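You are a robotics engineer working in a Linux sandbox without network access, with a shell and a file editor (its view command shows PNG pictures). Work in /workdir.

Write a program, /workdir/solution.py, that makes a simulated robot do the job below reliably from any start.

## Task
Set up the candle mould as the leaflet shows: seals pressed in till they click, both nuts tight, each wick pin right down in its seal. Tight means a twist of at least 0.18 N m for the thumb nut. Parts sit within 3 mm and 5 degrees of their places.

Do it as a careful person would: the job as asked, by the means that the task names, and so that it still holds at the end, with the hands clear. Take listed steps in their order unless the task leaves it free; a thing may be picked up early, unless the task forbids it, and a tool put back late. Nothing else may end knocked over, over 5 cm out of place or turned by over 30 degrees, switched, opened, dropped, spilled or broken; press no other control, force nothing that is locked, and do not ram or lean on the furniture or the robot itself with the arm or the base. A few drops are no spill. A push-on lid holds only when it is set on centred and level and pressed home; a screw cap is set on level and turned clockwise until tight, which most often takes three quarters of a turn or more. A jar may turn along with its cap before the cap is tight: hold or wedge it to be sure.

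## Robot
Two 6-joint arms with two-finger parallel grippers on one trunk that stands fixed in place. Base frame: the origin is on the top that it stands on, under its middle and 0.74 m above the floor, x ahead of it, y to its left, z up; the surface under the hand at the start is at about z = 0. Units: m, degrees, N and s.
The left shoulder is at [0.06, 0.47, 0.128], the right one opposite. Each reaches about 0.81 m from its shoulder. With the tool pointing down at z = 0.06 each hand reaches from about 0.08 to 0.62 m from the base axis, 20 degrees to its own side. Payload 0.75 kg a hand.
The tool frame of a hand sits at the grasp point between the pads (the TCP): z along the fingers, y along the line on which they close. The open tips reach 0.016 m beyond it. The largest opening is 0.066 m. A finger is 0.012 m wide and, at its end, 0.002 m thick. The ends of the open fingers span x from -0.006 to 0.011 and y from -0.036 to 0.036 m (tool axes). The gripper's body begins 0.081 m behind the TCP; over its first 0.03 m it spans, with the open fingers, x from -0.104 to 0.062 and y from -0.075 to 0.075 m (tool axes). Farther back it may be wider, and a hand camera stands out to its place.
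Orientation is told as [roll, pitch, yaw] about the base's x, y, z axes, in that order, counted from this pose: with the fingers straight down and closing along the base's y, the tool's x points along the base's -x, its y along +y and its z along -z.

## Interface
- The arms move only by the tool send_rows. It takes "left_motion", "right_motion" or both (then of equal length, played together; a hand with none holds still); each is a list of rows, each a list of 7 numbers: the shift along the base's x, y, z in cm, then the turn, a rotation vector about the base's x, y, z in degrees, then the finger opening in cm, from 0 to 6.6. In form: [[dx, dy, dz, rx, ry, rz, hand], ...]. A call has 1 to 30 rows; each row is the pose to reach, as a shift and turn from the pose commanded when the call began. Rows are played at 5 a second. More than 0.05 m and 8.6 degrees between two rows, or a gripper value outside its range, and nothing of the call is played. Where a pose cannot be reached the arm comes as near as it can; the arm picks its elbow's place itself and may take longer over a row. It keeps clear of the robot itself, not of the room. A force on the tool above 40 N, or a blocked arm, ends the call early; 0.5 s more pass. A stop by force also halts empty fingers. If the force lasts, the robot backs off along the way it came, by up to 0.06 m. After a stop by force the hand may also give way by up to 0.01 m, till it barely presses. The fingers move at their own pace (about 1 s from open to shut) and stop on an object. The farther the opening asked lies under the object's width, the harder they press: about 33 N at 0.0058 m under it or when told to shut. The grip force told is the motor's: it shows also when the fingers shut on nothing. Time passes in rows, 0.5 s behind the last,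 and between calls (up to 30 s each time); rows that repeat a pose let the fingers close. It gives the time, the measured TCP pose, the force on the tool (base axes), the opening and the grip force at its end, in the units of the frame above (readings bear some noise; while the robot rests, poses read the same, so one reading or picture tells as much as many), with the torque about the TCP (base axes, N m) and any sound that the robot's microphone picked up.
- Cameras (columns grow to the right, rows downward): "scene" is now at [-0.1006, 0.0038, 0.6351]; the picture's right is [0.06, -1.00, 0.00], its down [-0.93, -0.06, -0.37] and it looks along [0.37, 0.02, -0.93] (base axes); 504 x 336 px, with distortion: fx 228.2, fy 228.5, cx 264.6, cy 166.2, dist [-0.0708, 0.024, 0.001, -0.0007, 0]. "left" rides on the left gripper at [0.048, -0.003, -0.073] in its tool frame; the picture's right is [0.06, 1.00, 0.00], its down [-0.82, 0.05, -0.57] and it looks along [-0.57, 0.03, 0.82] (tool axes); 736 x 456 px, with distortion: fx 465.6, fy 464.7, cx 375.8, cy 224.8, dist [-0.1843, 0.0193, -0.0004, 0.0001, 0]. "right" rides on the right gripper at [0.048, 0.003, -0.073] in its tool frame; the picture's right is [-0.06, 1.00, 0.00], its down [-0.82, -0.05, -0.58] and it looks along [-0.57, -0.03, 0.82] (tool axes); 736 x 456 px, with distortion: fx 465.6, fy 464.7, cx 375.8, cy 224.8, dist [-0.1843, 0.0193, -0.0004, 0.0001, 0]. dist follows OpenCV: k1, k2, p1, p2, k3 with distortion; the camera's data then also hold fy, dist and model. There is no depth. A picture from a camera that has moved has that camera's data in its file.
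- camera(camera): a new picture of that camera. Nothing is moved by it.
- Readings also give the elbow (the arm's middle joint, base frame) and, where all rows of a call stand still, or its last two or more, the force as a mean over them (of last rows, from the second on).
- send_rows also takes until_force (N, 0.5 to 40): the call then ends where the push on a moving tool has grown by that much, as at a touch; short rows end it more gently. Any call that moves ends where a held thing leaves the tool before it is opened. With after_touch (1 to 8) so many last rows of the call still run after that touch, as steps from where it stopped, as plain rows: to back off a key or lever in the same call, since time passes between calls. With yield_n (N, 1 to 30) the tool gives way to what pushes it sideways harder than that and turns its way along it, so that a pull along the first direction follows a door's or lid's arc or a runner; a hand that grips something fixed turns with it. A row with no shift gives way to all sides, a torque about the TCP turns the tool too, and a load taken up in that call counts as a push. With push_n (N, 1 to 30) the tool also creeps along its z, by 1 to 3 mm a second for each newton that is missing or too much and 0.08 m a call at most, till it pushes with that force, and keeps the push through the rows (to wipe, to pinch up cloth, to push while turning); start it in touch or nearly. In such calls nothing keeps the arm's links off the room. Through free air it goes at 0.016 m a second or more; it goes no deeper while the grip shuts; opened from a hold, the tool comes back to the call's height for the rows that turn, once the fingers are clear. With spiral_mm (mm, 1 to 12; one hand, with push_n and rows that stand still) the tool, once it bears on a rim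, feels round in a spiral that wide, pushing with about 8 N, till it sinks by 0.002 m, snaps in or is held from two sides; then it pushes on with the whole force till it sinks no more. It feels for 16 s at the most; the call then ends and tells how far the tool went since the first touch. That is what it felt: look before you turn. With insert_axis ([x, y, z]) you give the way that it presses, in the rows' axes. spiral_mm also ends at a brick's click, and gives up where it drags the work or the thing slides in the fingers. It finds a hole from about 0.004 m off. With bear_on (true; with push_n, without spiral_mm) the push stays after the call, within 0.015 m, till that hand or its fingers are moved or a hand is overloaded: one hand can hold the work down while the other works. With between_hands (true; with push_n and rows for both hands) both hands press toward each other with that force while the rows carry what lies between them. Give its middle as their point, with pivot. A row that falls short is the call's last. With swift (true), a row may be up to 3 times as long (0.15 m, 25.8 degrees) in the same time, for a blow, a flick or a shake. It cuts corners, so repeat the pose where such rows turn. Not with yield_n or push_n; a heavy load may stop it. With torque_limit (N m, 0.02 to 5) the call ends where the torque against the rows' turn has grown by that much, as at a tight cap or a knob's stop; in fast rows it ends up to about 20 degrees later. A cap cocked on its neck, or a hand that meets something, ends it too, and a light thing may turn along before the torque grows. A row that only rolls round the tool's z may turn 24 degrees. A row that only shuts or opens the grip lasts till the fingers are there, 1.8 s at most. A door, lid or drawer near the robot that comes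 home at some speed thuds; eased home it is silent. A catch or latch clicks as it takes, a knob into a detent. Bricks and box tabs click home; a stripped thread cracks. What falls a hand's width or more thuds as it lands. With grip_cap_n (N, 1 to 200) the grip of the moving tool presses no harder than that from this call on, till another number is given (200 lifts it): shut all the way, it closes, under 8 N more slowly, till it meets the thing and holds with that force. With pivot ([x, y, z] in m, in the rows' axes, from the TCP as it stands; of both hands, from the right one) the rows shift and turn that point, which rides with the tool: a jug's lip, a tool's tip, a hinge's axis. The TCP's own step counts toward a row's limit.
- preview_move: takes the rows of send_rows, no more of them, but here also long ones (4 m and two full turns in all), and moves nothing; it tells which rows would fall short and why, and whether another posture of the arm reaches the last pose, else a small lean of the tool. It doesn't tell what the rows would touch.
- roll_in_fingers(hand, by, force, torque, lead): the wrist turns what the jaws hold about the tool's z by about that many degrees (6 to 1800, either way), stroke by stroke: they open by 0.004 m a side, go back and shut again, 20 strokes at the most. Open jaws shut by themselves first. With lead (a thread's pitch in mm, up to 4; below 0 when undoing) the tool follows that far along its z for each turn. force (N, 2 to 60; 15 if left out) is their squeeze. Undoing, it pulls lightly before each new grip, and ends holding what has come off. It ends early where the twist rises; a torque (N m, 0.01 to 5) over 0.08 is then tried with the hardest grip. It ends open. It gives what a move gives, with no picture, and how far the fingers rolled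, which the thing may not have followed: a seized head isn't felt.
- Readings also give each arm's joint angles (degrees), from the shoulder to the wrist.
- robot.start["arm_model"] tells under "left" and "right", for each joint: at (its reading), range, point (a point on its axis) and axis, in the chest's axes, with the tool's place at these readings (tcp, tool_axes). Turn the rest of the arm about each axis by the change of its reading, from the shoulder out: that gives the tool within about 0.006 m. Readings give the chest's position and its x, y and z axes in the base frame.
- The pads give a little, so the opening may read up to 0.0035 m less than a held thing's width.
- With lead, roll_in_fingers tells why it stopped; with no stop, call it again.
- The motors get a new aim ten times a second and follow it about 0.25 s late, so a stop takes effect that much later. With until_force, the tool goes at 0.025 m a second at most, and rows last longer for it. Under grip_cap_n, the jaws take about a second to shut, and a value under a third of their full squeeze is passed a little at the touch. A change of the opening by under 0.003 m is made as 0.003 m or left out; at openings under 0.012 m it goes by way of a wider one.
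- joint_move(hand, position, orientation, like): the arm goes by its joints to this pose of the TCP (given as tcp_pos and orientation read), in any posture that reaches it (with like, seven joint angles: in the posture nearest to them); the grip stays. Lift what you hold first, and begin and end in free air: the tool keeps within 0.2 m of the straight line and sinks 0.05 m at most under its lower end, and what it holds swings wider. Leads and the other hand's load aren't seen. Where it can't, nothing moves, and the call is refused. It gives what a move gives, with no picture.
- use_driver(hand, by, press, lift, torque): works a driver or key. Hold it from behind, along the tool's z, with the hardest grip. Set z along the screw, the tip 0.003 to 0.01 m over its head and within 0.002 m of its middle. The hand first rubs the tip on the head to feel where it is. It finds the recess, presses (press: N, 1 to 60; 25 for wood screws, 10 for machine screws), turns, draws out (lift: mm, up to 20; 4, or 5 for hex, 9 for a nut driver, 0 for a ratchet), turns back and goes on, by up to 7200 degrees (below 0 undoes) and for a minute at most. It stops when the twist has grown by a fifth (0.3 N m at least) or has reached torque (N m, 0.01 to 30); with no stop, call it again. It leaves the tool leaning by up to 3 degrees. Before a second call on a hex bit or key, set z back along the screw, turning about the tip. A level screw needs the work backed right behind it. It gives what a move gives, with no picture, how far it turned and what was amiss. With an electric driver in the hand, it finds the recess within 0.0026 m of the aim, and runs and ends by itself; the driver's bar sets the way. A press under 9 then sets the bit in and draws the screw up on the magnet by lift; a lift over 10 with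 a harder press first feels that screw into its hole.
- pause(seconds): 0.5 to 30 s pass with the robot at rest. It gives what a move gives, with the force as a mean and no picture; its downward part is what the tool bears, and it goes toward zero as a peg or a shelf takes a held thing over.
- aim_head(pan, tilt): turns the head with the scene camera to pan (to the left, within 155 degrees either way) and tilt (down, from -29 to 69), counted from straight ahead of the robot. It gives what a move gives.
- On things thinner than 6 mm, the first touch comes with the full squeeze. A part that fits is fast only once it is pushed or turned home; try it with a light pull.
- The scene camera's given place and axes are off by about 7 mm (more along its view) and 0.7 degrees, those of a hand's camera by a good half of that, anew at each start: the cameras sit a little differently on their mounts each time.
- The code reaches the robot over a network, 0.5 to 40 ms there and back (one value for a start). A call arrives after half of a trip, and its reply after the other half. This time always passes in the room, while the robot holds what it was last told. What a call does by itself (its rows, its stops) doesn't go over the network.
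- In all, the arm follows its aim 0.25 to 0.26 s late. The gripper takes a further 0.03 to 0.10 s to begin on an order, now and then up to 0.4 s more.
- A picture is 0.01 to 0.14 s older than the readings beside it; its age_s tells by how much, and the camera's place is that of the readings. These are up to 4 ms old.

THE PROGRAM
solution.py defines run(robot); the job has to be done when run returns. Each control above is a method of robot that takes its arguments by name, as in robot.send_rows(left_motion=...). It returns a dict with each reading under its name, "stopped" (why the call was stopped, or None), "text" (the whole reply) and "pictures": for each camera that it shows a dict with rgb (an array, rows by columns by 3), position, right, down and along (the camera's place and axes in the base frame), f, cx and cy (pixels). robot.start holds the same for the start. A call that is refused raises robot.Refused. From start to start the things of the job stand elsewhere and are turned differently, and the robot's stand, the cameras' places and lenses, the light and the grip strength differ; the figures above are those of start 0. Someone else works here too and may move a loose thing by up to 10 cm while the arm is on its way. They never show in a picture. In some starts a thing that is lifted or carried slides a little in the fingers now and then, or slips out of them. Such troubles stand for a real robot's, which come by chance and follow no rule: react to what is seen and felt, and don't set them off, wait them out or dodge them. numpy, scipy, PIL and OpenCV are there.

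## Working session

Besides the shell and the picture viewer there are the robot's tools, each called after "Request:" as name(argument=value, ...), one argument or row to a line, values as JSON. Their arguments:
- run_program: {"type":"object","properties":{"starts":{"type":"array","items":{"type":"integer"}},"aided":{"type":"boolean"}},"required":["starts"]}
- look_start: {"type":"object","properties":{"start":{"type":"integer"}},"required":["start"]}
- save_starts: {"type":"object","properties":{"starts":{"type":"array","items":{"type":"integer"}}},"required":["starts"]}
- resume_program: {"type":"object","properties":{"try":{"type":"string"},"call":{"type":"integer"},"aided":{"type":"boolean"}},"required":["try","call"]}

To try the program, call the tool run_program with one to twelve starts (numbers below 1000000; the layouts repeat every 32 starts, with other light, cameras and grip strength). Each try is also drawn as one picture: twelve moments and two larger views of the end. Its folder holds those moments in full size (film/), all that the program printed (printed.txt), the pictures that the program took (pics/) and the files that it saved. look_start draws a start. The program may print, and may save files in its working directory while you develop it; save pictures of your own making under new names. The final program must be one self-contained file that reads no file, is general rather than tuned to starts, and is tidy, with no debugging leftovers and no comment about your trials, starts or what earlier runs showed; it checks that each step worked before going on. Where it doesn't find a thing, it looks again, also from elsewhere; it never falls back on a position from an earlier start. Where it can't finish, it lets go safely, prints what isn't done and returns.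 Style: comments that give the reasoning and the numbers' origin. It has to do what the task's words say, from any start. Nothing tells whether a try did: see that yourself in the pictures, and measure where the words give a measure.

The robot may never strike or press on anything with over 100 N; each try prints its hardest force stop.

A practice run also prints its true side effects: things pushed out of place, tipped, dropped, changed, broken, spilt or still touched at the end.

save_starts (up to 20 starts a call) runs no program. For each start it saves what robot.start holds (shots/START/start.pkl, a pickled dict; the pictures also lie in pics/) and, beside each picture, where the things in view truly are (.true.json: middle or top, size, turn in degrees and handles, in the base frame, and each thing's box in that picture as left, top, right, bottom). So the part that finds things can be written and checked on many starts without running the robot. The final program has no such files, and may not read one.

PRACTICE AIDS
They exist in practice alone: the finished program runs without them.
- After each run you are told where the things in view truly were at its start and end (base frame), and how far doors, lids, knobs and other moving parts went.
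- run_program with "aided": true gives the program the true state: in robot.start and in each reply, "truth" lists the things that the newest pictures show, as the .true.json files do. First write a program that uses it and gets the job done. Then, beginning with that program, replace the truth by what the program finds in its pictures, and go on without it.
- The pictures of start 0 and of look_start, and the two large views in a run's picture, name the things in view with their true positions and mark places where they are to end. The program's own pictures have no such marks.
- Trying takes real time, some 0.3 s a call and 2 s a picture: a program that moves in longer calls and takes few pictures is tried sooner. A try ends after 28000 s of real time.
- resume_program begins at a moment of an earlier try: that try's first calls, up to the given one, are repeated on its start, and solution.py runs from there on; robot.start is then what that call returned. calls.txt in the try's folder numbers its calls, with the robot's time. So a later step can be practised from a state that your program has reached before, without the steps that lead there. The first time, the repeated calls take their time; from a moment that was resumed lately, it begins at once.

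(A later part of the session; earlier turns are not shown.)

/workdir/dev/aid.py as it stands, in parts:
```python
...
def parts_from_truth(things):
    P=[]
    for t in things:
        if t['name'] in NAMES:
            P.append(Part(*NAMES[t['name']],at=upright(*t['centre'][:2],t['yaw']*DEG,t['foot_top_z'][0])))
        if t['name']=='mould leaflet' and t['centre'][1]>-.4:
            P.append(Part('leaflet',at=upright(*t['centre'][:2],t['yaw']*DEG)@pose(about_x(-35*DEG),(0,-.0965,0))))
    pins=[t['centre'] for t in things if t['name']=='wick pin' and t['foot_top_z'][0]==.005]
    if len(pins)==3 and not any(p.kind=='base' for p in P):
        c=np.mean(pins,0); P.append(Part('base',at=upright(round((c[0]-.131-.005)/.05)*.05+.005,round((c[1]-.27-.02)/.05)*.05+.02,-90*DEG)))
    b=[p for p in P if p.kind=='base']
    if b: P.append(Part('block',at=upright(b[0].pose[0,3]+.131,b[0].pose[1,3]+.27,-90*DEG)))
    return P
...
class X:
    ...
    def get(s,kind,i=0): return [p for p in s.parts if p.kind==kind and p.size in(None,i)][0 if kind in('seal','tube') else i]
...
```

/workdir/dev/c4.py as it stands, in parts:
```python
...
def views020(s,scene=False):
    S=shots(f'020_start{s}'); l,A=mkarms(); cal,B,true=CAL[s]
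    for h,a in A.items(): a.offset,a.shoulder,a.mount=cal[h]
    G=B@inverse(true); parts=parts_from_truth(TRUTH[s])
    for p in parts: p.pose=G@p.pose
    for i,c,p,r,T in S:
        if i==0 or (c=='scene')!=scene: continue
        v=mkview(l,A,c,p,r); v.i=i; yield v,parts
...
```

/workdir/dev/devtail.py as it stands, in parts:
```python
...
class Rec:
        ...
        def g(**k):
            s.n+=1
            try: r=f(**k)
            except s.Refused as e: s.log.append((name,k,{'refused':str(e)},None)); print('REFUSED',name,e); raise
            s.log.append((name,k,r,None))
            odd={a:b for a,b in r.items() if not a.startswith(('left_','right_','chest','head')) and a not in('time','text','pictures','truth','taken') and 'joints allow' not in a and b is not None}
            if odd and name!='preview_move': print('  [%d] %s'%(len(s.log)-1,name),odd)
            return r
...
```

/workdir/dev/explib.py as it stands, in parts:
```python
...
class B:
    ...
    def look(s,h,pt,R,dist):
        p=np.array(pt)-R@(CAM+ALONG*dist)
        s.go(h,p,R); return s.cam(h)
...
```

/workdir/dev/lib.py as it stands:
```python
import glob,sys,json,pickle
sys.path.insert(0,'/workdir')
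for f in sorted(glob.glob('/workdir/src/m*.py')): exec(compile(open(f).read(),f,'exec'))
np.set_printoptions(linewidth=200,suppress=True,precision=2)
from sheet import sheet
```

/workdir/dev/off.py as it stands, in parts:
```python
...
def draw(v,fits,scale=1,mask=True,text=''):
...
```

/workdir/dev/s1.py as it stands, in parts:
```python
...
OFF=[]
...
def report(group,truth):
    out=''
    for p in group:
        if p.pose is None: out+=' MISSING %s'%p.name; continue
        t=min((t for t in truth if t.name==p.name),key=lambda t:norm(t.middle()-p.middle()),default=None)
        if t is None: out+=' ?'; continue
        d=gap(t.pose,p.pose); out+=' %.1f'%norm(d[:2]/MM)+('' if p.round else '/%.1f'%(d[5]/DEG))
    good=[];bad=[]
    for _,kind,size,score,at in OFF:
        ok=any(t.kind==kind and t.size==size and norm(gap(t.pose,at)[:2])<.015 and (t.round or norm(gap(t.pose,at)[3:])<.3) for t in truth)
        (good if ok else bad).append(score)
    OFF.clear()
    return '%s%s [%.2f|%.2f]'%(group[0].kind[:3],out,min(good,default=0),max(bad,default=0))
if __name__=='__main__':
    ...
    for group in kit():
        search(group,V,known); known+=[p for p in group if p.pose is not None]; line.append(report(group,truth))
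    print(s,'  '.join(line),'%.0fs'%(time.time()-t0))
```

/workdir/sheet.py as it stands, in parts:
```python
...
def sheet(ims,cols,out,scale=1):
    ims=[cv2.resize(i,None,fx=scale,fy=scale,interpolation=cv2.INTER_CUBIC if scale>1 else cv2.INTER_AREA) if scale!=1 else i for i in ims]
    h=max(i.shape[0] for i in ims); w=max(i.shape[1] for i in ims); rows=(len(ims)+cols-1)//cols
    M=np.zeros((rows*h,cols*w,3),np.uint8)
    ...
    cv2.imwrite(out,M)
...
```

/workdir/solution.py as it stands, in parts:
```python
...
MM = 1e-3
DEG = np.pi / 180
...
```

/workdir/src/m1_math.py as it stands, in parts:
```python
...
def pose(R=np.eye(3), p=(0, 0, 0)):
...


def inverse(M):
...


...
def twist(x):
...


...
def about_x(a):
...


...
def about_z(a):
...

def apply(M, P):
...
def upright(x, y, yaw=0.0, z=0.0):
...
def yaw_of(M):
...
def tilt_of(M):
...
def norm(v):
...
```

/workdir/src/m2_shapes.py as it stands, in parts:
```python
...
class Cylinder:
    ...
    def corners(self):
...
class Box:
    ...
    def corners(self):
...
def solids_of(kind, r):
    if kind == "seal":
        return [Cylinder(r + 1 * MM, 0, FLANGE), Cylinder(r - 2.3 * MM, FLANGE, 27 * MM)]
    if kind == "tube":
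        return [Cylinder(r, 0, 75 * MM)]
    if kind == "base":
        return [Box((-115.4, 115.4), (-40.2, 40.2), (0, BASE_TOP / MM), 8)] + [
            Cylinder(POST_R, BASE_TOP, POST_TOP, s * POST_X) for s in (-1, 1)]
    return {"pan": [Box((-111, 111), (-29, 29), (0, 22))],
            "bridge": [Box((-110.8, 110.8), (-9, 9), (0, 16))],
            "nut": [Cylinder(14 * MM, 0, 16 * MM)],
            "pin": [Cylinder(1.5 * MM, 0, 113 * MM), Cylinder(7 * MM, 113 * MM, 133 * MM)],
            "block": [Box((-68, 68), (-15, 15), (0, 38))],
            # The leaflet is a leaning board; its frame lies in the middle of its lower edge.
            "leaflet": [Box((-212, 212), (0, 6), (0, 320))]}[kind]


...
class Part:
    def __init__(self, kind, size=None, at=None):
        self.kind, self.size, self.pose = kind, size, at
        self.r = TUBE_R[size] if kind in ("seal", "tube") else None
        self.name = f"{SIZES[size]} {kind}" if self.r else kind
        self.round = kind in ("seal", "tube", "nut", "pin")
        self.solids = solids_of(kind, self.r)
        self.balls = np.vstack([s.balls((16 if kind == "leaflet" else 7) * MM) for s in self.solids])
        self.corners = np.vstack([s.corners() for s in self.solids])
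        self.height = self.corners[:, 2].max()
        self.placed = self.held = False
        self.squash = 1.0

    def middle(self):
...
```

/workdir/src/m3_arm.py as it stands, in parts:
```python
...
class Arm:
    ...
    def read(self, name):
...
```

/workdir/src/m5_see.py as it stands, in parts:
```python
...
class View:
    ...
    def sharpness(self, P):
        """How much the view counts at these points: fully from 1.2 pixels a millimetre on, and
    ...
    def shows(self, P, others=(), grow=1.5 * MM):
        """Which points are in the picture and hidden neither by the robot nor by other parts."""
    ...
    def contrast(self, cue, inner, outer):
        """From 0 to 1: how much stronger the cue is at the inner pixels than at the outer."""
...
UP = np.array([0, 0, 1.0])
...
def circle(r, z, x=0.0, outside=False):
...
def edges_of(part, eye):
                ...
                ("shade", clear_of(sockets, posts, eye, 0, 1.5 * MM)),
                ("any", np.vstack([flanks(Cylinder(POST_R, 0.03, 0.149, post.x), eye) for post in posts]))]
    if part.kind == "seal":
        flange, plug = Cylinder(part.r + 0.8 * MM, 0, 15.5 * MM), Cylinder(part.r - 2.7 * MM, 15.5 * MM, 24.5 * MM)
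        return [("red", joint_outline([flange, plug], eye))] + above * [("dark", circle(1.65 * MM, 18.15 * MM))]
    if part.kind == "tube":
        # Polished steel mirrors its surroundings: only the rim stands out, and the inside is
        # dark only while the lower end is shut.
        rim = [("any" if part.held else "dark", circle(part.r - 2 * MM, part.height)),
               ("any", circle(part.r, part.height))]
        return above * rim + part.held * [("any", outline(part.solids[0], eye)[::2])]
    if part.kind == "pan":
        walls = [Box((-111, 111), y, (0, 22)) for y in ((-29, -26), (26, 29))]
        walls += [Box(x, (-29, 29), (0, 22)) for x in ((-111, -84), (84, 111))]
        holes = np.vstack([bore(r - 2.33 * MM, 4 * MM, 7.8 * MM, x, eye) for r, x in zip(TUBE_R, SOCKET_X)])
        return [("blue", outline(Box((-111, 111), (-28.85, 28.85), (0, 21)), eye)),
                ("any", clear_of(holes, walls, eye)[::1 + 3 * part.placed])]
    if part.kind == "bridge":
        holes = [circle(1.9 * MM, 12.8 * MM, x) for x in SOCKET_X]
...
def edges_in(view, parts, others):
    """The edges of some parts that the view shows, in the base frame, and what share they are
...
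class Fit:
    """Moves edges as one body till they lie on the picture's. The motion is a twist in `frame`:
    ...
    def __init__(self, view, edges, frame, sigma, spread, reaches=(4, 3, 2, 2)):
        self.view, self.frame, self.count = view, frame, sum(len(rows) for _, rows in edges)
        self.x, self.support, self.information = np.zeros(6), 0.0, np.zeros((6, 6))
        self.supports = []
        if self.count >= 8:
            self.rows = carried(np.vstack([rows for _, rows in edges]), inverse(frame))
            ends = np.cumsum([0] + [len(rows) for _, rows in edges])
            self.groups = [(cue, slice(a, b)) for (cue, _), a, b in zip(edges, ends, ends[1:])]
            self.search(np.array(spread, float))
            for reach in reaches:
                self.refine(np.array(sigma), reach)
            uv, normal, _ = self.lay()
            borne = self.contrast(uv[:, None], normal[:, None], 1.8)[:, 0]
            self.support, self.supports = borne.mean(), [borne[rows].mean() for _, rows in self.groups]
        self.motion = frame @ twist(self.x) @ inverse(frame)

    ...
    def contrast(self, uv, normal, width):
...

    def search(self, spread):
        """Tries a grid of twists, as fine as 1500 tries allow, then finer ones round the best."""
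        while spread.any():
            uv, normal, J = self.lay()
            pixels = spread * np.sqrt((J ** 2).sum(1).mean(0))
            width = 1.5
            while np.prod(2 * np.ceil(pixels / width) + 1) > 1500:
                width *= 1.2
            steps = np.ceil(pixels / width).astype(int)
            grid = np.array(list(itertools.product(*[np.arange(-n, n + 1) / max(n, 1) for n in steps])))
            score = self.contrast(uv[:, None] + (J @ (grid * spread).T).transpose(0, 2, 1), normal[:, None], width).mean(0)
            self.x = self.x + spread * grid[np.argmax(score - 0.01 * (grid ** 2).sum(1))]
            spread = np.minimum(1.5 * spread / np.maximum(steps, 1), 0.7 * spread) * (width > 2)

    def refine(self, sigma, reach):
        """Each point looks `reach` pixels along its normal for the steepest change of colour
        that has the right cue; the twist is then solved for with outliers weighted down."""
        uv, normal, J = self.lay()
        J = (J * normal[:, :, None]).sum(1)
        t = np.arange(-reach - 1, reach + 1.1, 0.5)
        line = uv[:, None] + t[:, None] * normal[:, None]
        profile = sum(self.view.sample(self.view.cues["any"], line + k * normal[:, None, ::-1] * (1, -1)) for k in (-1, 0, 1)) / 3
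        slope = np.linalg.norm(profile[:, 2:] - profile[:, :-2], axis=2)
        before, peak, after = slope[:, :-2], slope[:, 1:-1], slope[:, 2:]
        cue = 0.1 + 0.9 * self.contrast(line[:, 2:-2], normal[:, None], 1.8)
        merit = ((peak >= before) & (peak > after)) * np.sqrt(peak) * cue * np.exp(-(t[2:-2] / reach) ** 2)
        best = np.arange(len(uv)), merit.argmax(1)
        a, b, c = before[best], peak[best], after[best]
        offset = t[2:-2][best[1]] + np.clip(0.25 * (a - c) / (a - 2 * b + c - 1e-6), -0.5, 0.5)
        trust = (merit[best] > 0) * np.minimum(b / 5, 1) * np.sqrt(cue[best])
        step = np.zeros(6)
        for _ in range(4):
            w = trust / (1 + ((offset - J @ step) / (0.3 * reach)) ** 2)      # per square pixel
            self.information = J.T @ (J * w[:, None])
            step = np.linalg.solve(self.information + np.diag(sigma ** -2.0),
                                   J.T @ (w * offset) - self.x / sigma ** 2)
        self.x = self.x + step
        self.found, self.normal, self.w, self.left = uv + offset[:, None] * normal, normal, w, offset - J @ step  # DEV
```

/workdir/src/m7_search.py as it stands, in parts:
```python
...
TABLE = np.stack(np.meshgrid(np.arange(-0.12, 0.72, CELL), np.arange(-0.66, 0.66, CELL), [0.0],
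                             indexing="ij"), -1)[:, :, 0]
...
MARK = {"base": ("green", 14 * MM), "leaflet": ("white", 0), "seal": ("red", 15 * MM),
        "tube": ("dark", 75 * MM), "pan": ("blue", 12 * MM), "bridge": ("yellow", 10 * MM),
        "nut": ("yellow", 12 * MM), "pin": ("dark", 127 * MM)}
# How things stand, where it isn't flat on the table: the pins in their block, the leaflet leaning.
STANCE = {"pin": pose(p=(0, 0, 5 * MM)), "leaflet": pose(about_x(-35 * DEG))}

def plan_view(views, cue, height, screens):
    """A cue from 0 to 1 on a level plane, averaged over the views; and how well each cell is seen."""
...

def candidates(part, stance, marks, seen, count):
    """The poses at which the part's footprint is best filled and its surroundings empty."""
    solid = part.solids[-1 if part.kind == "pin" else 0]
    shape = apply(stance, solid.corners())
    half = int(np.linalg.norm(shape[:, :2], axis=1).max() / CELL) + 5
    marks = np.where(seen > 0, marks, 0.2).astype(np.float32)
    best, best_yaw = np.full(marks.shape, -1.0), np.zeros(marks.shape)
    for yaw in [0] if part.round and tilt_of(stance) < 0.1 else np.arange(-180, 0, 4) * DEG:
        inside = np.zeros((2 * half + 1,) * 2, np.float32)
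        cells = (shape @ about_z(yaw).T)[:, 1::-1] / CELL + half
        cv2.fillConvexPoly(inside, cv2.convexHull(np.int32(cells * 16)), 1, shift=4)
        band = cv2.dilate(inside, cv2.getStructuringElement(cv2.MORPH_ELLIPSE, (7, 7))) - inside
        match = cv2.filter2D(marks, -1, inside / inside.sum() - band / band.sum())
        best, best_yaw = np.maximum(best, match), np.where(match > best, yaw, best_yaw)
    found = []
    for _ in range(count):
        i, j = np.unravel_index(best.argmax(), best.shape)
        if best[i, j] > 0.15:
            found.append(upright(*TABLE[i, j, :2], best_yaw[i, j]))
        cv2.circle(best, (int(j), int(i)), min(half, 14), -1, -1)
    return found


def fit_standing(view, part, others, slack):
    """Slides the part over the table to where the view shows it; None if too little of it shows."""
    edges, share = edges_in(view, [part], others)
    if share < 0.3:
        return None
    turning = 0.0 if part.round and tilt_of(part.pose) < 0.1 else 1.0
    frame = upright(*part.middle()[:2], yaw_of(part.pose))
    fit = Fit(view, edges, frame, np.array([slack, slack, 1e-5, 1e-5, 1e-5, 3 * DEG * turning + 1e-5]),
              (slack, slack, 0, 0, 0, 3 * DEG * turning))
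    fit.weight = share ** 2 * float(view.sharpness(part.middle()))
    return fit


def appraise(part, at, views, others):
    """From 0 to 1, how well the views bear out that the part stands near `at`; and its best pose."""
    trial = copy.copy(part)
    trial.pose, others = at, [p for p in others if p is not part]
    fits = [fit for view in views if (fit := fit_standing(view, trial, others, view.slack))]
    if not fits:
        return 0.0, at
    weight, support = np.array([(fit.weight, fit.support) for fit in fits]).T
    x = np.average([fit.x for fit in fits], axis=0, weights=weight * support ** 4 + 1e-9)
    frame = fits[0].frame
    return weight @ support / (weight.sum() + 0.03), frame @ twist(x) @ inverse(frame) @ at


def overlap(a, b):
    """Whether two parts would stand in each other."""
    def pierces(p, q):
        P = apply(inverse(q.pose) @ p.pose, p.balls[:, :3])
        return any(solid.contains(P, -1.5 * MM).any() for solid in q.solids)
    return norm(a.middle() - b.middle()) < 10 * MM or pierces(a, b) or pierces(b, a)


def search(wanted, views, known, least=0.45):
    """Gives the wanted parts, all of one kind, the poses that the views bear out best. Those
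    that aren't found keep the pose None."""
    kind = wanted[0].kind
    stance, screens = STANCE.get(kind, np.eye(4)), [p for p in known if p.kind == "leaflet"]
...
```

View /workdir/v/a.png

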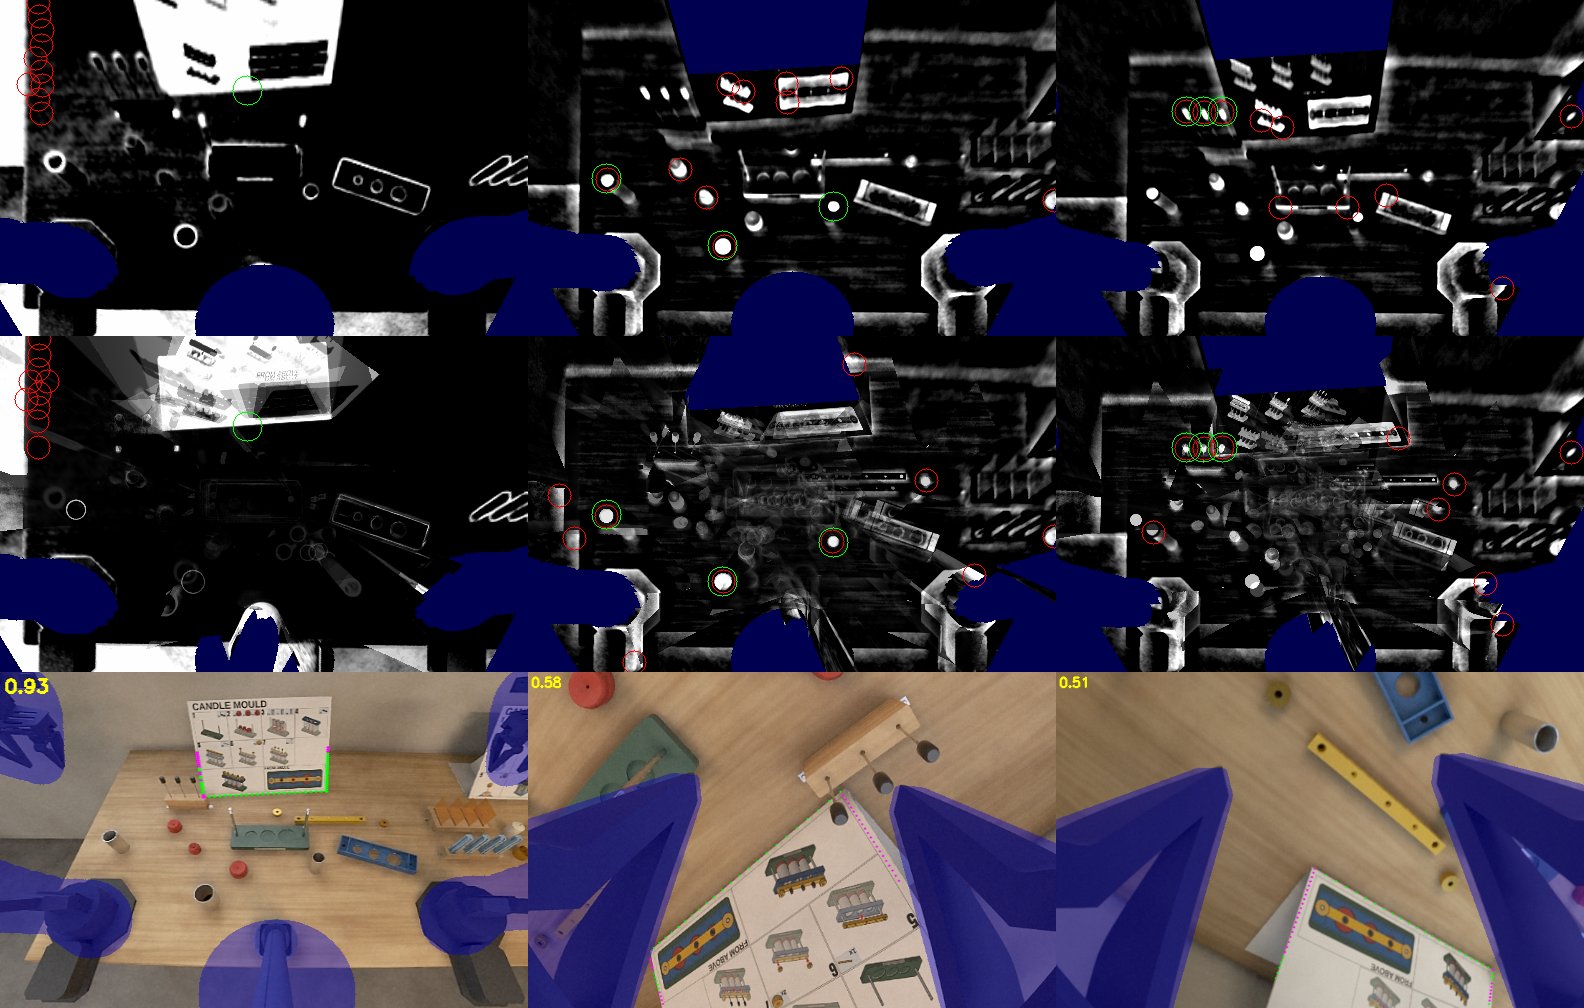

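```bash
cd /workdir/dev; cat > s3.py <<'E'
from s1 import *
ims=[]
for s in (14,1,12,20):
  V=list(views020(s)); truth=V[0][1]; V=[v for v,_ in V]
  lf=[p for p in truth if p.kind=='leaflet'][0]; P0=lf.pose.copy()
  sc=next(views020(s,True))[0]; b=[p for p in truth if p.kind=='base'][0]
  f=Fit(sc,edges_in(sc,[b],[])[0],sc.pose,np.array([.007,.007,.012]+[.7*DEG]*3),(.025,.025,0,0,0,0)); sc.pose=inverse(f.motion)@sc.pose
  for v in [sc]+V:
    lf.pose=P0@pose(about_x(8*DEG))
    E,share=edges_in(v,[lf],[])
    if share<.3: continue
    E=[('any',r) for _,r in E]
    f=Fit(v,E,lf.pose,np.array([.004,.004,.001,.2,.001,.02]),(.005,.005,0,8*DEG,0,0),(6,4,3,2))
    print(s,v.name,'%.2f %.2f'%(share,f.support),f.x[:3]/MM,'lean %.1f'%(27-f.x[3]/DEG))
    if len(ims)<6: ims.append(cv2.resize(draw(v,[f]),(736,456)))
sheet(ims,3,'/workdir/v/a.png',.8)
E
python3 s3.py
```

```text
14 scene 1.00 0.96 [-0.61 -1.33  0.09] lean 28.7
14 left 0.82 0.96 [-0.34 -1.7   0.42] lean 29.9
14 right 0.82 0.99 [-0.22  2.36  0.81] lean 29.1
14 right 0.56 0.93 [-0.12  3.74  1.24] lean 29.8
1 scene 1.00 1.00 [0.6  0.03 0.51] lean 27.3
1 left 0.82 0.99 [0.62 0.66 1.15] lean 29.7
1 left 0.39 0.97 [-1.37 -0.47  1.27] lean 29.1
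1 left 0.53 1.00 [1.23 2.96 1.73] lean 30.0
1 right 0.75 1.00 [0.51 1.07 1.07] lean 28.6
1 right 0.54 0.98 [-1.5   2.14  1.68] lean 29.9
12 scene 1.00 0.96 [ 0.93 -2.22 -0.15] lean 29.8
12 left 0.83 0.95 [0.04 0.67 1.09] lean 28.8
12 left 0.39 1.00 [1.53 2.82 0.73] lean 29.5
12 left 0.49 1.00 [2.15 3.53 1.79] lean 29.9
12 right 0.51 1.00 [-0.86  0.48  0.08] lean 29.6
12 right 0.78 0.93 [0.01 1.81 1.67] lean 29.9
20 scene 1.00 0.98 [-1.17 -2.02  0.07] lean 29.2
20 left 0.58 0.96 [0.56 1.33 0.12] lean 29.4
20 left 0.54 0.97 [-0.99  0.28  1.45] lean 29.5
20 left 0.57 1.00 [1.34 4.29 1.77] lean 29.9
20 right 0.79 1.00 [0.3  1.26 1.4 ] lean 28.7
20 right 0.54 0.97 [-2.06  2.96  1.78] lean 30.0
```

View /workdir/v/a.png

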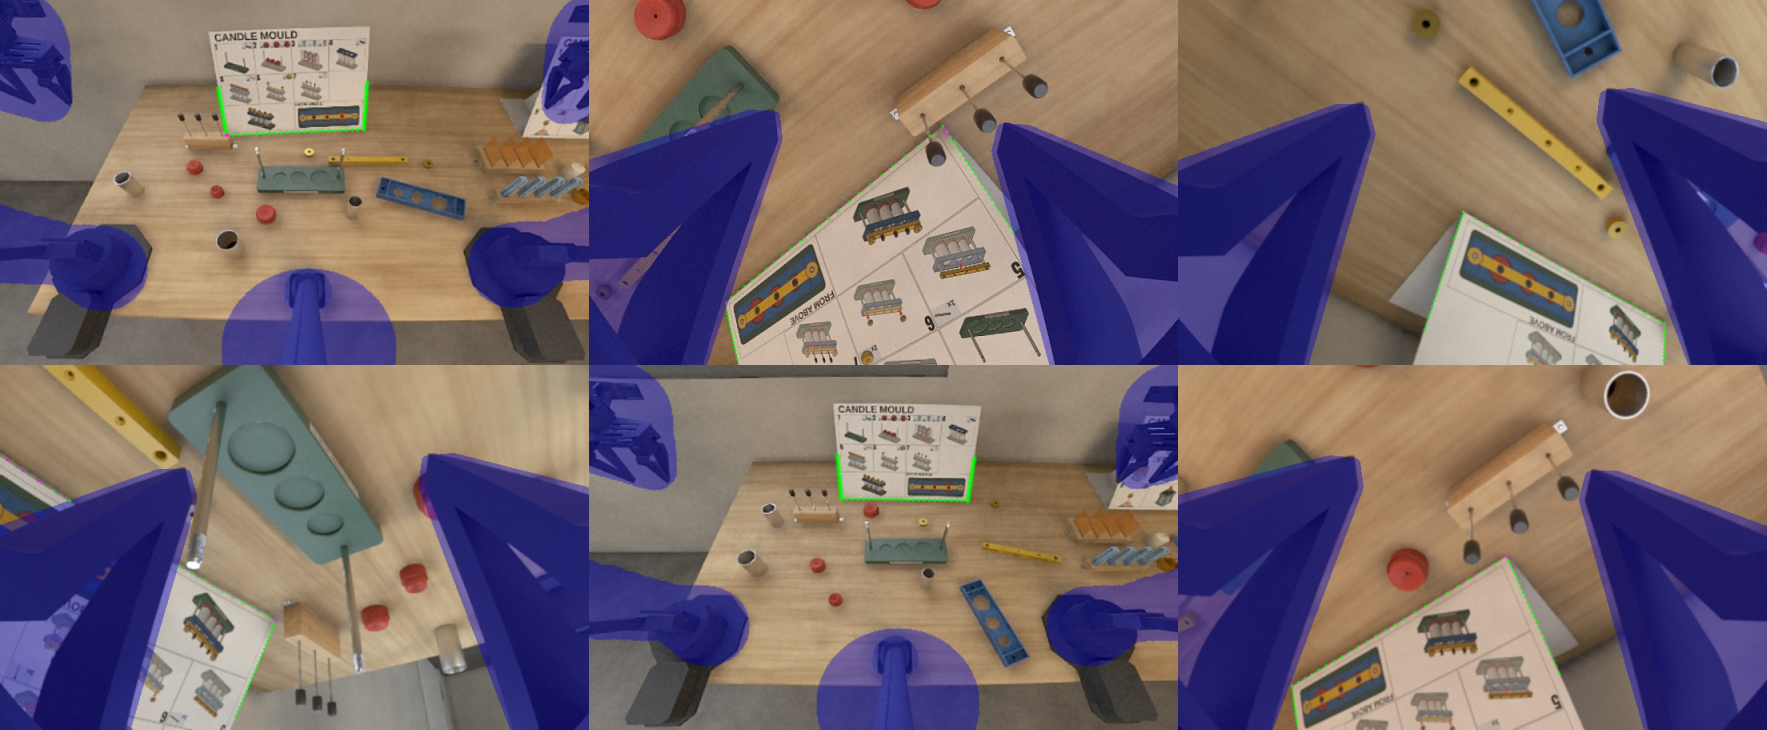

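```bash
cd /workdir/dev; python3 - <<'E'
s=open('../src/m2_shapes.py').read()
s=s.replace('''            # The leaflet is a leaning board; its frame lies in the middle of its lower edge.
            "leaflet": [Box((-212, 212), (0, 6), (0, 320))]}[kind]''','''            # The leaflet with its prop; its frame leans with it, in the middle of its lower edge.
            "leaflet": [Box((-212, 212), (0, 165), (0, 308))]}[kind]''')
s=s.replace("16 if kind == \"leaflet\" else 7","18 if kind == \"leaflet\" else 7")
open('../src/m2_shapes.py','w').write(s)
s=open('aid.py').read().replace("about_x(-35*DEG),(0,-.0965,0)","about_x(-30*DEG),(0,-.095,0)")
open('aid.py','w').write(s)
s=open('../src/m5_see.py').read()
s=s.replace('''            borne = self.contrast(uv[:, None], normal[:, None], 1.8)[:, 0]
''','''            borne = self.contrast(uv[:, None], normal[:, None], 1.8)[:, 0] * self.snug
''')
s=s.replace('''        self.x = self.x + step
''','''        self.x = self.x + step
        # Real edges lie within half a pixel and 0.2 mm of the model's.
        play = 0.5 + 0.2 * MM * self.view.focal[0] / norm(apply(self.frame, self.rows[:, :3].mean(0)) - self.view.pose[:3, 3])
        self.snug = (merit[best] > 0) * np.exp(-0.5 * ((offset - J @ step) / play) ** 2)
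''')
open('../src/m5_see.py','w').write(s)
s=open('../src/m7_search.py').read()
s=s.replace("about_x(-35 * DEG)","about_x(-30 * DEG)")
s=s.replace('''    shape = apply(stance, solid.corners())
''','''    shape, yaws = apply(stance, solid.corners()), np.arange(-180, 0, 4) * DEG
    if part.kind == "leaflet":
        # Only its lower margin lies on the table, and it faces the robot.
        shape, yaws = Box((-210, 210), (0, 20), (0, 0)).corners(), np.arange(-125, -54, 3) * DEG
''').replace("else np.arange(-180, 0, 4) * DEG:","else yaws:")
s=s.replace('''    """From 0 to 1, how well the views bear out that the part stands near `at`; and its best pose."""''','''    """From 0 to 1, how well the views bear out that the part stands near `at`; how much they
    count together; and its best pose."""''')
s=s.replace("        return 0.0, at\n","        return 0.0, 0.0, at\n").replace("weight @ support / (weight.sum() + 0.03), frame","weight @ support / (weight.sum() + 0.01), weight.sum(), frame")
a=s.index("def search(")
s=s[:a]+'''def search(wanted, views, known, area, proof):
    """Gives the wanted parts, all of one kind, the poses within `area` that the views bear out
    best. A find needs views that count `proof` together. Parts that aren't found keep the
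    pose None; likely places that want a closer look are returned."""
    kind = wanted[0].kind
    stance, screens = STANCE.get(kind, np.eye(4)), [p for p in known if p.kind == "leaflet"]
    marks, seen = plan_view(views, *MARK[kind], screens)
    offers, hints, known = [], [], list(known)
    for part in {part.size: part for part in wanted}.values():
        for spot in candidates(part, stance, marks, seen, area, {"tube": 10, "pin": 14, "nut": 8}.get(kind, 4)):
            # Pan and bridge look alike from either end but for their holes. The base is laid
            # out, and the leaflet faces the robot, with x to the robot's right.
            for flip in (0, np.pi) if kind in ("pan", "bridge") else (0,):
                offers.append((*appraise(part, spot @ pose(about_z(flip)) @ stance, views, known), part.size))
    for support, weight, at, size in sorted(offers, key=lambda offer: -offer[0]):
        part = next((p for p in wanted if p.size == size and p.pose is None), None)
        trial = copy.copy(wanted[0] if part is None else part)
        trial.pose = at
        free = not any(overlap(trial, other) for other in known)
        NOTE("offer", kind, size, support, weight, at, free)  # DEV
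        if part is not None and free and support > (0.55 if weight > proof else 0.3):
            if weight > proof:
                part.pose = at
                known.append(part)
            else:
                hints.append(trial.middle())
    return hints
'''
s=s.replace("def candidates(part, stance, marks, seen, count):","def candidates(part, stance, marks, seen, area, count):").replace("    found = []\n    for _ in range(count):","    found, best = [], best * area\n    for _ in range(count):")
open('../src/m7_search.py','w').write(s)
s=open('s1.py').read()
s=s.replace("for _,kind,size,score,at in OFF:","for _,kind,size,score,weight,at,free in OFF:")
s=s.replace("        (good if ok else bad).append(score)","        if ok: good.append((score,weight))\n        elif weight>PROOF: (wrong if any(t.kind==kind and norm(t.middle()[:2]-at[:2,3])<.02 for t in truth) else bad).append(score*free if not any(t.kind==kind and norm(t.middle()[:2]-at[:2,3])<.02 for t in truth) else score)").replace("good=[];bad=[]","good=[];bad=[];wrong=[]")
s=s.replace("[%.2f|%.2f]'%(group[0].kind[:3],out,min(good,default=0),max(bad,default=0))","[%.2f w%.1f|%.2f %.2f]'%(group[0].kind[:3],out,min(good,default=[0])[0],min([g[1] for g in good],default=0),max(wrong,default=0),max(bad,default=0))")
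s=s.replace("search(group,V,known);","L=apply(inverse(b.pose),TABLE); search(group,V,known,(abs(L[...,0])<.53)&(abs(L[...,1])<.36),PROOF);").replace("OFF=[]","OFF=[]; PROOF=.5 if 'all' in sys.argv else 0")
open('s1.py','w').write(s)
E
(python3 s1.py scene > /tmp/o1.txt 2>&1 &) ; python3 s1.py all; cat /tmp/o1.txt
```

```text
0 bas 0.1/-0.0 [0.81 w8.4|0.00 0.00]  lea 1.0/0.3 [0.60 w0.6|0.00 0.00]  pan 1.7/0.0 [0.72 w1.9|0.49 0.00]  bri 2.1/0.1 [0.68 w1.4|0.56 0.00]  sea 0.2 0.2 0.7 [0.91 w1.1|0.30 0.00]  pin 1.4 1.0 0.6 [0.86 w0.6|0.00 0.38]  tub 2.0 1.5 1.6 [0.60 w0.7|0.61 0.28]  nut 1.1 3.9 [0.79 w1.8|0.00 0.00] 42s
1 bas 0.0/0.0 [0.81 w7.8|0.00 0.00]  lea MISSING leaflet [0.45 w0.9|0.00 0.33]  pan 0.9/-0.1 [0.76 w1.6|0.40 0.00]  bri 1.3/0.1 [0.81 w1.6|0.69 0.00]  sea 0.8 1.2 0.8 [0.91 w2.1|0.30 0.00]  pin 2.0 1.8 1.8 [0.76 w1.4|0.00 0.29]  tub 1.5 1.2 1.0 [0.57 w0.9|0.43 0.31]  nut 1.2 1.8 [0.72 w1.8|0.00 0.00] 40s
4 bas 0.0/0.0 [0.81 w7.8|0.00 0.00]  lea 1.3/-0.4 [0.73 w1.2|0.00 0.00]  pan 1.1/-0.5 [0.68 w1.5|0.41 0.00]  bri 1.4/0.0 [0.83 w2.0|0.69 0.00]  sea 0.3 0.7 0.9 [0.84 w1.3|0.28 0.00]  pin 0.3 1.4 2.5 [0.65 w1.4|0.00 0.33]  tub 1.0 0.2 1.0 [0.66 w1.4|0.48 0.47]  nut 1.6 3.6 [0.79 w1.1|0.00 0.00] 34s
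7 bas 0.0/0.0 [0.82 w8.7|0.00 0.00]  lea MISSING leaflet [0.00 w0.0|0.00 0.38]  pan 0.5/0.2 [0.76 w1.6|0.38 0.00]  bri 0.1/0.1 [0.88 w2.1|0.69 0.00]  sea 2.2 1.6 1.1 [0.86 w2.0|0.31 0.00]  pin 2.5 2.9 1.8 [0.71 w1.2|0.00 0.29]  tub 1.9 0.5 2.4 [0.77 w1.5|0.48 0.33]  nut 0.5 0.8 [0.85 w3.9|0.00 0.28] 37s
8 bas 0.0/-0.0 [0.82 w8.3|0.00 0.00]  lea 3.1/0.1 [0.68 w0.7|0.00 0.00]  pan 0.4/0.1 [0.70 w4.0|0.40 0.00]  bri 0.8/-0.1 [0.79 w1.9|0.66 0.00]  sea 0.6 0.6 0.7 [0.91 w2.5|0.32 0.00]  pin 1.6 1.6 2.1 [0.77 w1.3|0.00 0.28]  tub 1.9 0.4 1.9 [0.61 w1.0|0.53 0.30]  nut 1.8 2.2 [0.83 w5.5|0.00 0.00] 30s
12 bas 0.0/0.0 [0.81 w8.6|0.00 0.00]  lea 2.5/-0.1 [0.55 w0.9|0.00 0.00]  pan 0.3/-0.3 [0.64 w3.8|0.41 0.00]  bri 1.7/-0.4 [0.85 w3.1|0.70 0.00]  sea 0.7 1.5 0.4 [0.93 w2.1|0.30 0.00]  pin 1.8 2.2 1.7 [0.82 w1.3|0.00 0.42]  tub 0.7 1.1 2.2 [0.72 w1.3|0.45 0.22]  nut 3.2 2.1 [0.83 w2.3|0.00 0.00] 31s
14 bas 0.1/-0.0 [0.82 w8.6|0.00 0.00]  lea 2.1/0.5 [0.61 w0.9|0.00 0.00]  pan 0.8/0.5 [0.75 w1.4|0.43 0.00]  bri 0.8/-0.3 [0.76 w3.0|0.58 0.00]  sea 1.8 2.8 0.6 [0.90 w1.7|0.31 0.00]  pin 2.6 2.9 2.6 [0.80 w1.4|0.00 0.30]  tub 0.6 3.6 1.3 [0.64 w1.4|0.57 0.25]  nut 0.8 0.6 [0.79 w1.4|0.00 0.00] 31s
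20 bas 0.0/-0.0 [0.82 w8.0|0.00 0.00]  lea 1.4/0.0 [0.61 w0.9|0.00 0.00]  pan 0.6/-0.1 [0.79 w1.7|0.47 0.00]  bri 0.6/-0.3 [0.80 w1.9|0.67 0.00]  sea 1.6 2.3 0.9 [0.89 w1.1|0.36 0.00]  pin 2.0 2.0 4.2 [0.58 w1.4|0.00 0.30]  tub 1.6 MISSING medium tube MISSING large tube [0.48 w0.4|0.49 0.39]  nut 1.4 2.9 [0.83 w2.4|0.00 0.00] 35s
25 bas 0.1/-0.0 [0.81 w9.0|0.00 0.00]  lea ? [0.00 w0.0|0.00 0.77]  pan 0.9/-0.4 [0.66 w5.2|0.45 0.00]  bri 0.8/0.6 [0.80 w2.5|0.63 0.00]  sea 0.5 1.1 0.8 [0.92 w1.3|0.30 0.00]  pin 2.4 1.4 2.0 [0.83 w0.9|0.00 0.22]  tub 1.2 1.4 0.8 [0.59 w0.6|0.62 0.23]  nut 1.4 1.7 [0.81 w1.9|0.00 0.00] 32s
30 bas 0.0/0.0 [0.80 w8.1|0.00 0.00]  lea 1.8/-0.1 [0.59 w1.1|0.00 0.00]  pan 1.3/0.0 [0.79 w1.6|0.47 0.00]  bri 0.8/-0.0 [0.73 w1.7|0.61 0.00]  sea 1.1 1.0 0.9 [0.91 w0.9|0.37 0.00]  pin 2.2 2.6 MISSING pin [0.80 w1.4|0.00 0.33]  tub 1.8 1.6 2.2 [0.59 w1.0|0.42 0.22]  nut 1.2 2.3 [0.76 w3.3|0.00 0.00] 25s
0 bas 0.0/-0.1 [0.64 w0.3|0.00 0.00]  lea 1.7/0.4 [0.86 w0.2|0.00 0.00]  pan 0.8/0.1 [0.79 w0.3|0.44 0.00]  bri MISSING bridge [0.52 w0.2|0.50 0.31]  sea 3.0 3.0 2.7 [0.75 w0.3|0.33 0.00]  pin 5.1 4.4 MISSING pin [0.55 w0.2|0.00 0.54]  tub 101.9 247.8 MISSING large tube [0.42 w0.2|0.78 0.62]  nut 4.1 2.6 [0.70 w0.2|0.00 0.61] 16s
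1 bas 0.1/0.1 [0.58 w0.3|0.00 0.00]  lea 1.4/-0.2 [0.79 w0.2|0.00 0.00]  pan 2.5/-0.3 [0.74 w0.3|0.43 0.00]  bri 3.1/0.0 [0.66 w0.2|0.64 0.00]  sea 2.8 3.2 2.0 [0.78 w0.2|0.35 0.00]  pin 5.8 6.1 5.7 [0.66 w0.2|0.00 0.58]  tub 496.4 178.7 MISSING large tube [0.35 w0.2|0.82 0.59]  nut 2.8 MISSING nut [0.54 w0.2|0.00 0.00] 17s
4 bas 0.0/-0.0 [0.72 w0.3|0.00 0.00]  lea 3.0/-0.4 [0.87 w0.2|0.00 0.00]  pan 2.6/-0.5 [0.83 w0.3|0.51 0.00]  bri 3.1/0.1 [0.71 w0.3|0.69 0.00]  sea 2.6 1.2 1.2 [0.80 w0.3|0.33 0.00]  pin 5.1 133.7 3.5 [0.42 w0.2|0.00 0.65]  tub 274.0 256.7 MISSING large tube [0.34 w0.2|0.72 0.49]  nut 4.6 4.0 [0.65 w0.2|0.00 0.00] 15s
7 bas 0.0/0.0 [0.61 w0.3|0.00 0.00]  lea ? [0.00 w0.0|0.00 0.85]  pan 1.3/0.3 [0.79 w0.3|0.50 0.00]  bri 0.9/0.6 [0.63 w0.3|0.61 0.00]  sea 5.6 5.3 2.5 [0.78 w0.2|0.37 0.00]  pin 7.2 6.7 130.6 [0.52 w0.2|0.00 0.61]  tub 448.6 339.8 MISSING large tube [0.44 w0.2|0.83 0.58]  nut 2.7 3.4 [0.58 w0.2|0.00 0.00] 14s
8 bas 0.0/-0.1 [0.68 w0.3|0.00 0.00]  lea 4.4/0.0 [0.89 w0.2|0.00 0.00]  pan 2.2/0.1 [0.75 w0.3|0.40 0.00]  bri 2.4/-0.4 [0.64 w0.3|0.59 0.00]  sea 1.9 3.0 4.1 [0.75 w0.2|0.54 0.00]  pin 4.5 4.6 3.8 [0.61 w0.2|0.00 0.58]  tub 460.2 280.1 MISSING large tube [0.31 w0.2|0.83 0.54]  nut 5.3 5.3 [0.62 w0.3|0.00 0.00] 16s
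12 bas 0.0/0.1 [0.65 w0.3|0.00 0.00]  lea 3.2/-0.2 [0.88 w0.2|0.00 0.00]  pan 4.2/-0.3 [0.67 w0.2|0.43 0.00]  bri 3.1/-0.7 [0.64 w0.2|0.61 0.00]  sea 1.9 4.3 2.3 [0.72 w0.2|0.36 0.00]  pin 4.3 52.4 3.6 [0.56 w0.2|0.00 0.61]  tub 83.3 322.9 MISSING large tube [0.30 w0.2|0.83 0.52]  nut 4.5 8.9 [0.55 w0.2|0.00 0.00] 14s
14 bas 0.0/-0.2 [0.64 w0.3|0.00 0.00]  lea 2.4/0.7 [0.84 w0.2|0.00 0.00]  pan 1.0/0.6 [0.76 w0.3|0.50 0.00]  bri MISSING bridge [0.53 w0.2|0.52 0.33]  sea 4.6 4.8 2.9 [0.77 w0.2|0.34 0.00]  pin 5.7 5.4 4.2 [0.63 w0.2|0.00 0.54]  tub 569.1 MISSING medium tube MISSING large tube [0.36 w0.2|0.71 0.68]  nut 2.8 4.3 [0.61 w0.2|0.00 0.56] 11s
20 bas 0.0/0.2 [0.69 w0.3|0.00 0.00]  lea 2.8/0.2 [0.87 w0.2|0.00 0.00]  pan 2.0/0.2 [0.80 w0.3|0.48 0.00]  bri MISSING bridge [0.55 w0.2|0.53 0.29]  sea 5.7 6.3 4.5 [0.76 w0.2|0.39 0.00]  pin 4.7 5.3 7.1 [0.65 w0.2|0.46 0.57]  tub 517.9 MISSING medium tube MISSING large tube [0.44 w0.1|0.73 0.63]  nut 4.2 4.4 [0.59 w0.2|0.00 0.55] 16s
25 bas 0.0/-0.0 [0.59 w0.3|0.00 0.00]  lea ? [0.00 w0.0|0.00 0.84]  pan 1.7/-0.0 [0.73 w0.3|0.52 0.00]  bri MISSING bridge [0.53 w0.2|0.51 0.27]  sea 6.9 6.1 4.1 [0.70 w0.2|0.35 0.00]  pin 7.2 5.9 15.3 [0.63 w0.2|0.63 0.63]  tub 325.9 160.4 MISSING large tube [0.37 w0.2|0.72 0.64]  nut 10.6 7.0 [0.55 w0.2|0.00 0.52] 14s
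30 bas MISSING base [0.53 w0.3|0.00 0.23]  lea 5.7/0.4 [0.70 w0.2|0.00 0.00]  pan 3.8/0.0 [0.81 w0.3|0.42 0.00]  bri MISSING bridge [0.42 w0.2|0.43 0.23]  sea 4.0 4.9 4.0 [0.69 w0.2|0.41 0.00]  pin 74.7 12.5 7.6 [0.58 w0.2|0.00 0.63]  tub 244.5 MISSING medium tube MISSING large tube [0.38 w0.2|0.79 0.73]  nut 6.6 6.1 [0.65 w0.2|0.00 0.44] 14s
```

```bash
cd /workdir/dev; python3 - <<'E'
s=open('../src/m5_see.py').read()
s=s.replace('''        rim = [("any" if part.held else "dark", circle(part.r - 2 * MM, part.height)),
               ("any", circle(part.r, part.height))]
''','''        # From farther than 0.2 m the rim's outer edge blurs into the inner.
        rim = [("any" if part.held else "dark", circle(part.r - 2 * MM, part.height))]
        rim += (norm(eye - part.height * UP) < 0.2) * [("any", circle(part.r, part.height))]
''')
open('../src/m5_see.py','w').write(s)
s=open('../src/m7_search.py').read()
a=s.index("def fit_standing("); b=s.index("def overlap(")
s=s[:a]+'''def appraise(part, at, views, others):
    """Slides the part over the table, from `at` to where the four best views show it. Returns how
    well they bear it out (0 to 1), how much they count together, and the pose."""
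    trial = copy.copy(part)
    trial.pose, others = at, [p for p in others if p is not part]
    looks = []
    for view in views:
        if view.shows(apply(at, part.corners)).any():
            edges, share = edges_in(view, [trial], others)
            looks += [(share ** 2 * float(view.sharpness(trial.middle())), view, edges)] * (share > 0.3)
    if not looks:
        return 0.0, 0.0, at
    looks = sorted(looks, key=lambda look: -look[0])[:4]
    frame = upright(*trial.middle()[:2], yaw_of(at))
    turning = 0.0 if part.round and tilt_of(at) < 0.1 else 3 * DEG
    fits = []
    for _, view, edges in looks:
        spread = np.array([view.slack, view.slack, 0, 0, 0, turning])
        fits.append(Fit(view, edges, frame, spread + 1e-5, spread))
    weight, support = np.array([look[0] for look in looks]), np.array([fit.support for fit in fits])
    x = np.average([fit.x for fit in fits], axis=0, weights=weight * support ** 4 + 1e-9)
    return weight @ support / (weight.sum() + 0.01), weight.sum(), frame @ twist(x) @ inverse(frame) @ at


'''+s[b:]
s=s.replace('''                offers.append((*appraise(part, spot @ pose(about_z(flip)) @ stance, views, known), part.size))''','''                at = spot @ pose(about_z(flip)) @ stance
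                if not any(norm(other.middle()[:2] - at[:2, 3]) < 12 * MM for other in known):
                    offers.append((*appraise(part, at, views, known), part.size))''')
s=s.replace("support > (0.55 if weight > proof else 0.3)","support > (0.4 + 0.25 * proof if weight > proof else 0.3)")
open('../src/m7_search.py','w').write(s)
s=open('s1.py').read()
s=s.replace("search(group,V,known,(abs(L[...,0])<.53)&(abs(L[...,1])<.36),PROOF)","search(group,V[-1:] if group[0].kind=='leaflet' else V,known,(abs(L[...,0])<.53)&(abs(L[...,1])<.36),PROOF*(group[0].kind!='leaflet'))")
open('s1.py','w').write(s)
E
(python3 s1.py scene > /tmp/o1.txt 2>&1 &) ; python3 s1.py all | sed 's/bas.*pan/pan/'; sed 's/bas.*pin 1/pin 1/;s/bas.*tub /tub /' /tmp/o1.txt
```

```text
0 pan 1.5/0.0 [0.72 w1.6|0.49 0.00]  bri 1.7/0.1 [0.68 w1.3|0.55 0.00]  sea 0.2 0.2 0.7 [0.91 w1.1|0.29 0.00]  pin 1.4 1.1 0.7 [0.86 w0.6|0.00 0.38]  tub 2.2 1.4 1.9 [0.64 w0.7|0.55 0.36]  nut 0.4 3.9 [0.79 w1.8|0.00 0.00] 24s
1 pan 0.9/-0.1 [0.76 w1.6|0.40 0.00]  bri 1.3/0.1 [0.81 w1.6|0.69 0.00]  sea 0.8 1.1 0.4 [0.92 w2.0|0.29 0.00]  pin 2.0 1.8 1.8 [0.76 w1.4|0.00 0.31]  tub 0.8 1.2 1.0 [0.75 w0.9|0.43 0.21]  nut 1.0 1.8 [0.72 w1.8|0.00 0.00] 27s
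4 pan 1.3/-0.5 [0.67 w1.4|0.41 0.00]  bri 1.3/0.0 [0.85 w1.7|0.70 0.00]  sea 0.3 0.7 1.2 [0.89 w1.3|0.29 0.00]  pin 0.3 1.4 2.4 [0.66 w1.4|0.00 0.34]  tub 1.0 0.5 0.9 [0.84 w1.4|0.38 0.32]  nut 0.7 3.6 [0.79 w1.1|0.00 0.00] 29s
7 pan 0.5/0.2 [0.76 w1.5|0.38 0.00]  bri 0.0/0.1 [0.87 w1.9|0.69 0.00]  sea 2.0 1.5 1.2 [0.87 w1.8|0.31 0.00]  pin 2.5 2.9 1.8 [0.71 w1.2|0.00 0.31]  tub 1.9 0.4 2.5 [0.87 w1.5|0.43 0.27]  nut 0.8 0.5 [0.86 w3.4|0.00 0.00] 27s
8 pan 0.4/0.2 [0.72 w2.5|0.41 0.00]  bri 0.8/-0.1 [0.79 w1.9|0.66 0.00]  sea 0.6 0.5 0.4 [0.91 w2.5|0.29 0.00]  pin 1.6 1.6 2.2 [0.77 w1.3|0.00 0.28]  tub 2.0 0.5 1.4 [0.61 w1.0|0.50 0.30]  nut 1.1 1.3 [0.83 w3.7|0.00 0.00] 25s
12 pan 0.3/-0.2 [0.68 w1.6|0.42 0.00]  bri 1.6/-0.4 [0.89 w2.6|0.71 0.00]  sea 0.7 1.5 0.3 [0.93 w2.1|0.27 0.00]  pin 1.8 2.2 1.7 [0.82 w1.3|0.00 0.42]  tub 0.8 0.9 2.1 [0.81 w1.3|0.40 0.29]  nut 3.0 1.8 [0.82 w1.9|0.00 0.00] 26s
14 pan 0.8/0.5 [0.75 w1.4|0.43 0.00]  bri 0.9/-0.4 [0.77 w2.3|0.58 0.00]  sea 1.6 2.8 1.0 [0.90 w1.7|0.31 0.00]  pin 2.6 2.9 2.6 [0.80 w1.4|0.00 0.30]  tub 0.8 3.7 1.4 [0.79 w1.4|0.77 0.27]  nut 1.0 0.6 [0.79 w1.4|0.00 0.00] 28s
20 pan 0.6/-0.1 [0.79 w1.7|0.47 0.00]  bri 1.0/-0.3 [0.77 w1.6|0.65 0.00]  sea 1.5 2.3 0.9 [0.89 w1.1|0.36 0.00]  pin 2.0 2.0 4.2 [0.58 w1.4|0.00 0.30]  tub 1.9 MISSING medium tube 1.8 [0.68 w0.4|0.42 0.48]  nut 0.9 2.8 [0.84 w2.2|0.00 0.00] 20s
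25 pan 1.0/-0.5 [0.65 w3.1|0.43 0.00]  bri 0.8/0.6 [0.83 w2.2|0.61 0.00]  sea 0.5 1.1 0.5 [0.92 w1.3|0.30 0.00]  pin 2.4 1.4 2.0 [0.83 w0.9|0.00 0.21]  tub 0.9 1.4 0.9 [0.70 w0.6|0.55 0.31]  nut 1.3 1.7 [0.81 w1.9|0.00 0.00] 23s
30 pan 1.3/0.0 [0.79 w1.6|0.47 0.00]  bri 0.8/-0.0 [0.73 w1.7|0.61 0.00]  sea 1.0 1.0 0.8 [0.91 w0.9|0.37 0.00]  pin 2.2 2.6 MISSING pin [0.80 w1.4|0.00 0.33]  tub 1.3 1.6 1.9 [0.54 w1.0|0.47 0.21]  nut 0.8 1.9 [0.77 w2.7|0.00 0.00] 21s
0 tub 424.1 247.4 MISSING large tube [0.45 w0.2|0.73 0.76]  nut 2.6 MISSING nut [0.00 w0.0|0.00 0.00] 14s
1 tub 496.4 274.8 3.8 [0.51 w0.2|0.73 0.60]  nut 2.8 8.1 [0.54 w0.2|0.00 0.00] 14s
4 tub 367.9 77.9 3.6 [0.54 w0.2|0.50 0.56]  nut 4.6 4.0 [0.65 w0.2|0.00 0.00] 13s
7 tub 448.9 339.5 267.6 [0.45 w0.2|0.77 0.71]  nut 2.6 3.4 [0.58 w0.2|0.00 0.00] 15s
8 tub 244.1 280.1 320.2 [0.45 w0.2|0.77 0.73]  nut 5.3 MISSING nut [0.00 w0.0|0.00 0.00] 14s
12 tub 475.8 322.7 337.8 [0.41 w0.2|0.84 0.61]  nut 9.2 MISSING nut [0.00 w0.0|0.00 0.00] 13s
14 tub 2.0 252.6 2.6 [0.59 w0.2|0.50 0.71]  nut 2.8 4.3 [0.61 w0.2|0.00 0.00] 12s
20 tub 2.0 8.4 4.2 [0.71 w0.1|0.65 0.83]  nut 4.2 4.4 [0.58 w0.2|0.00 0.00] 13s
25 tub 280.7 269.4 2.3 [0.54 w0.2|0.56 0.82]  nut 6.9 MISSING nut [0.00 w0.0|0.00 0.00] 14s
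30 tub 244.5 295.5 307.3 [0.36 w0.2|0.93 0.81]  nut 6.6 6.1 [0.65 w0.2|0.00 0.00] 12s
```

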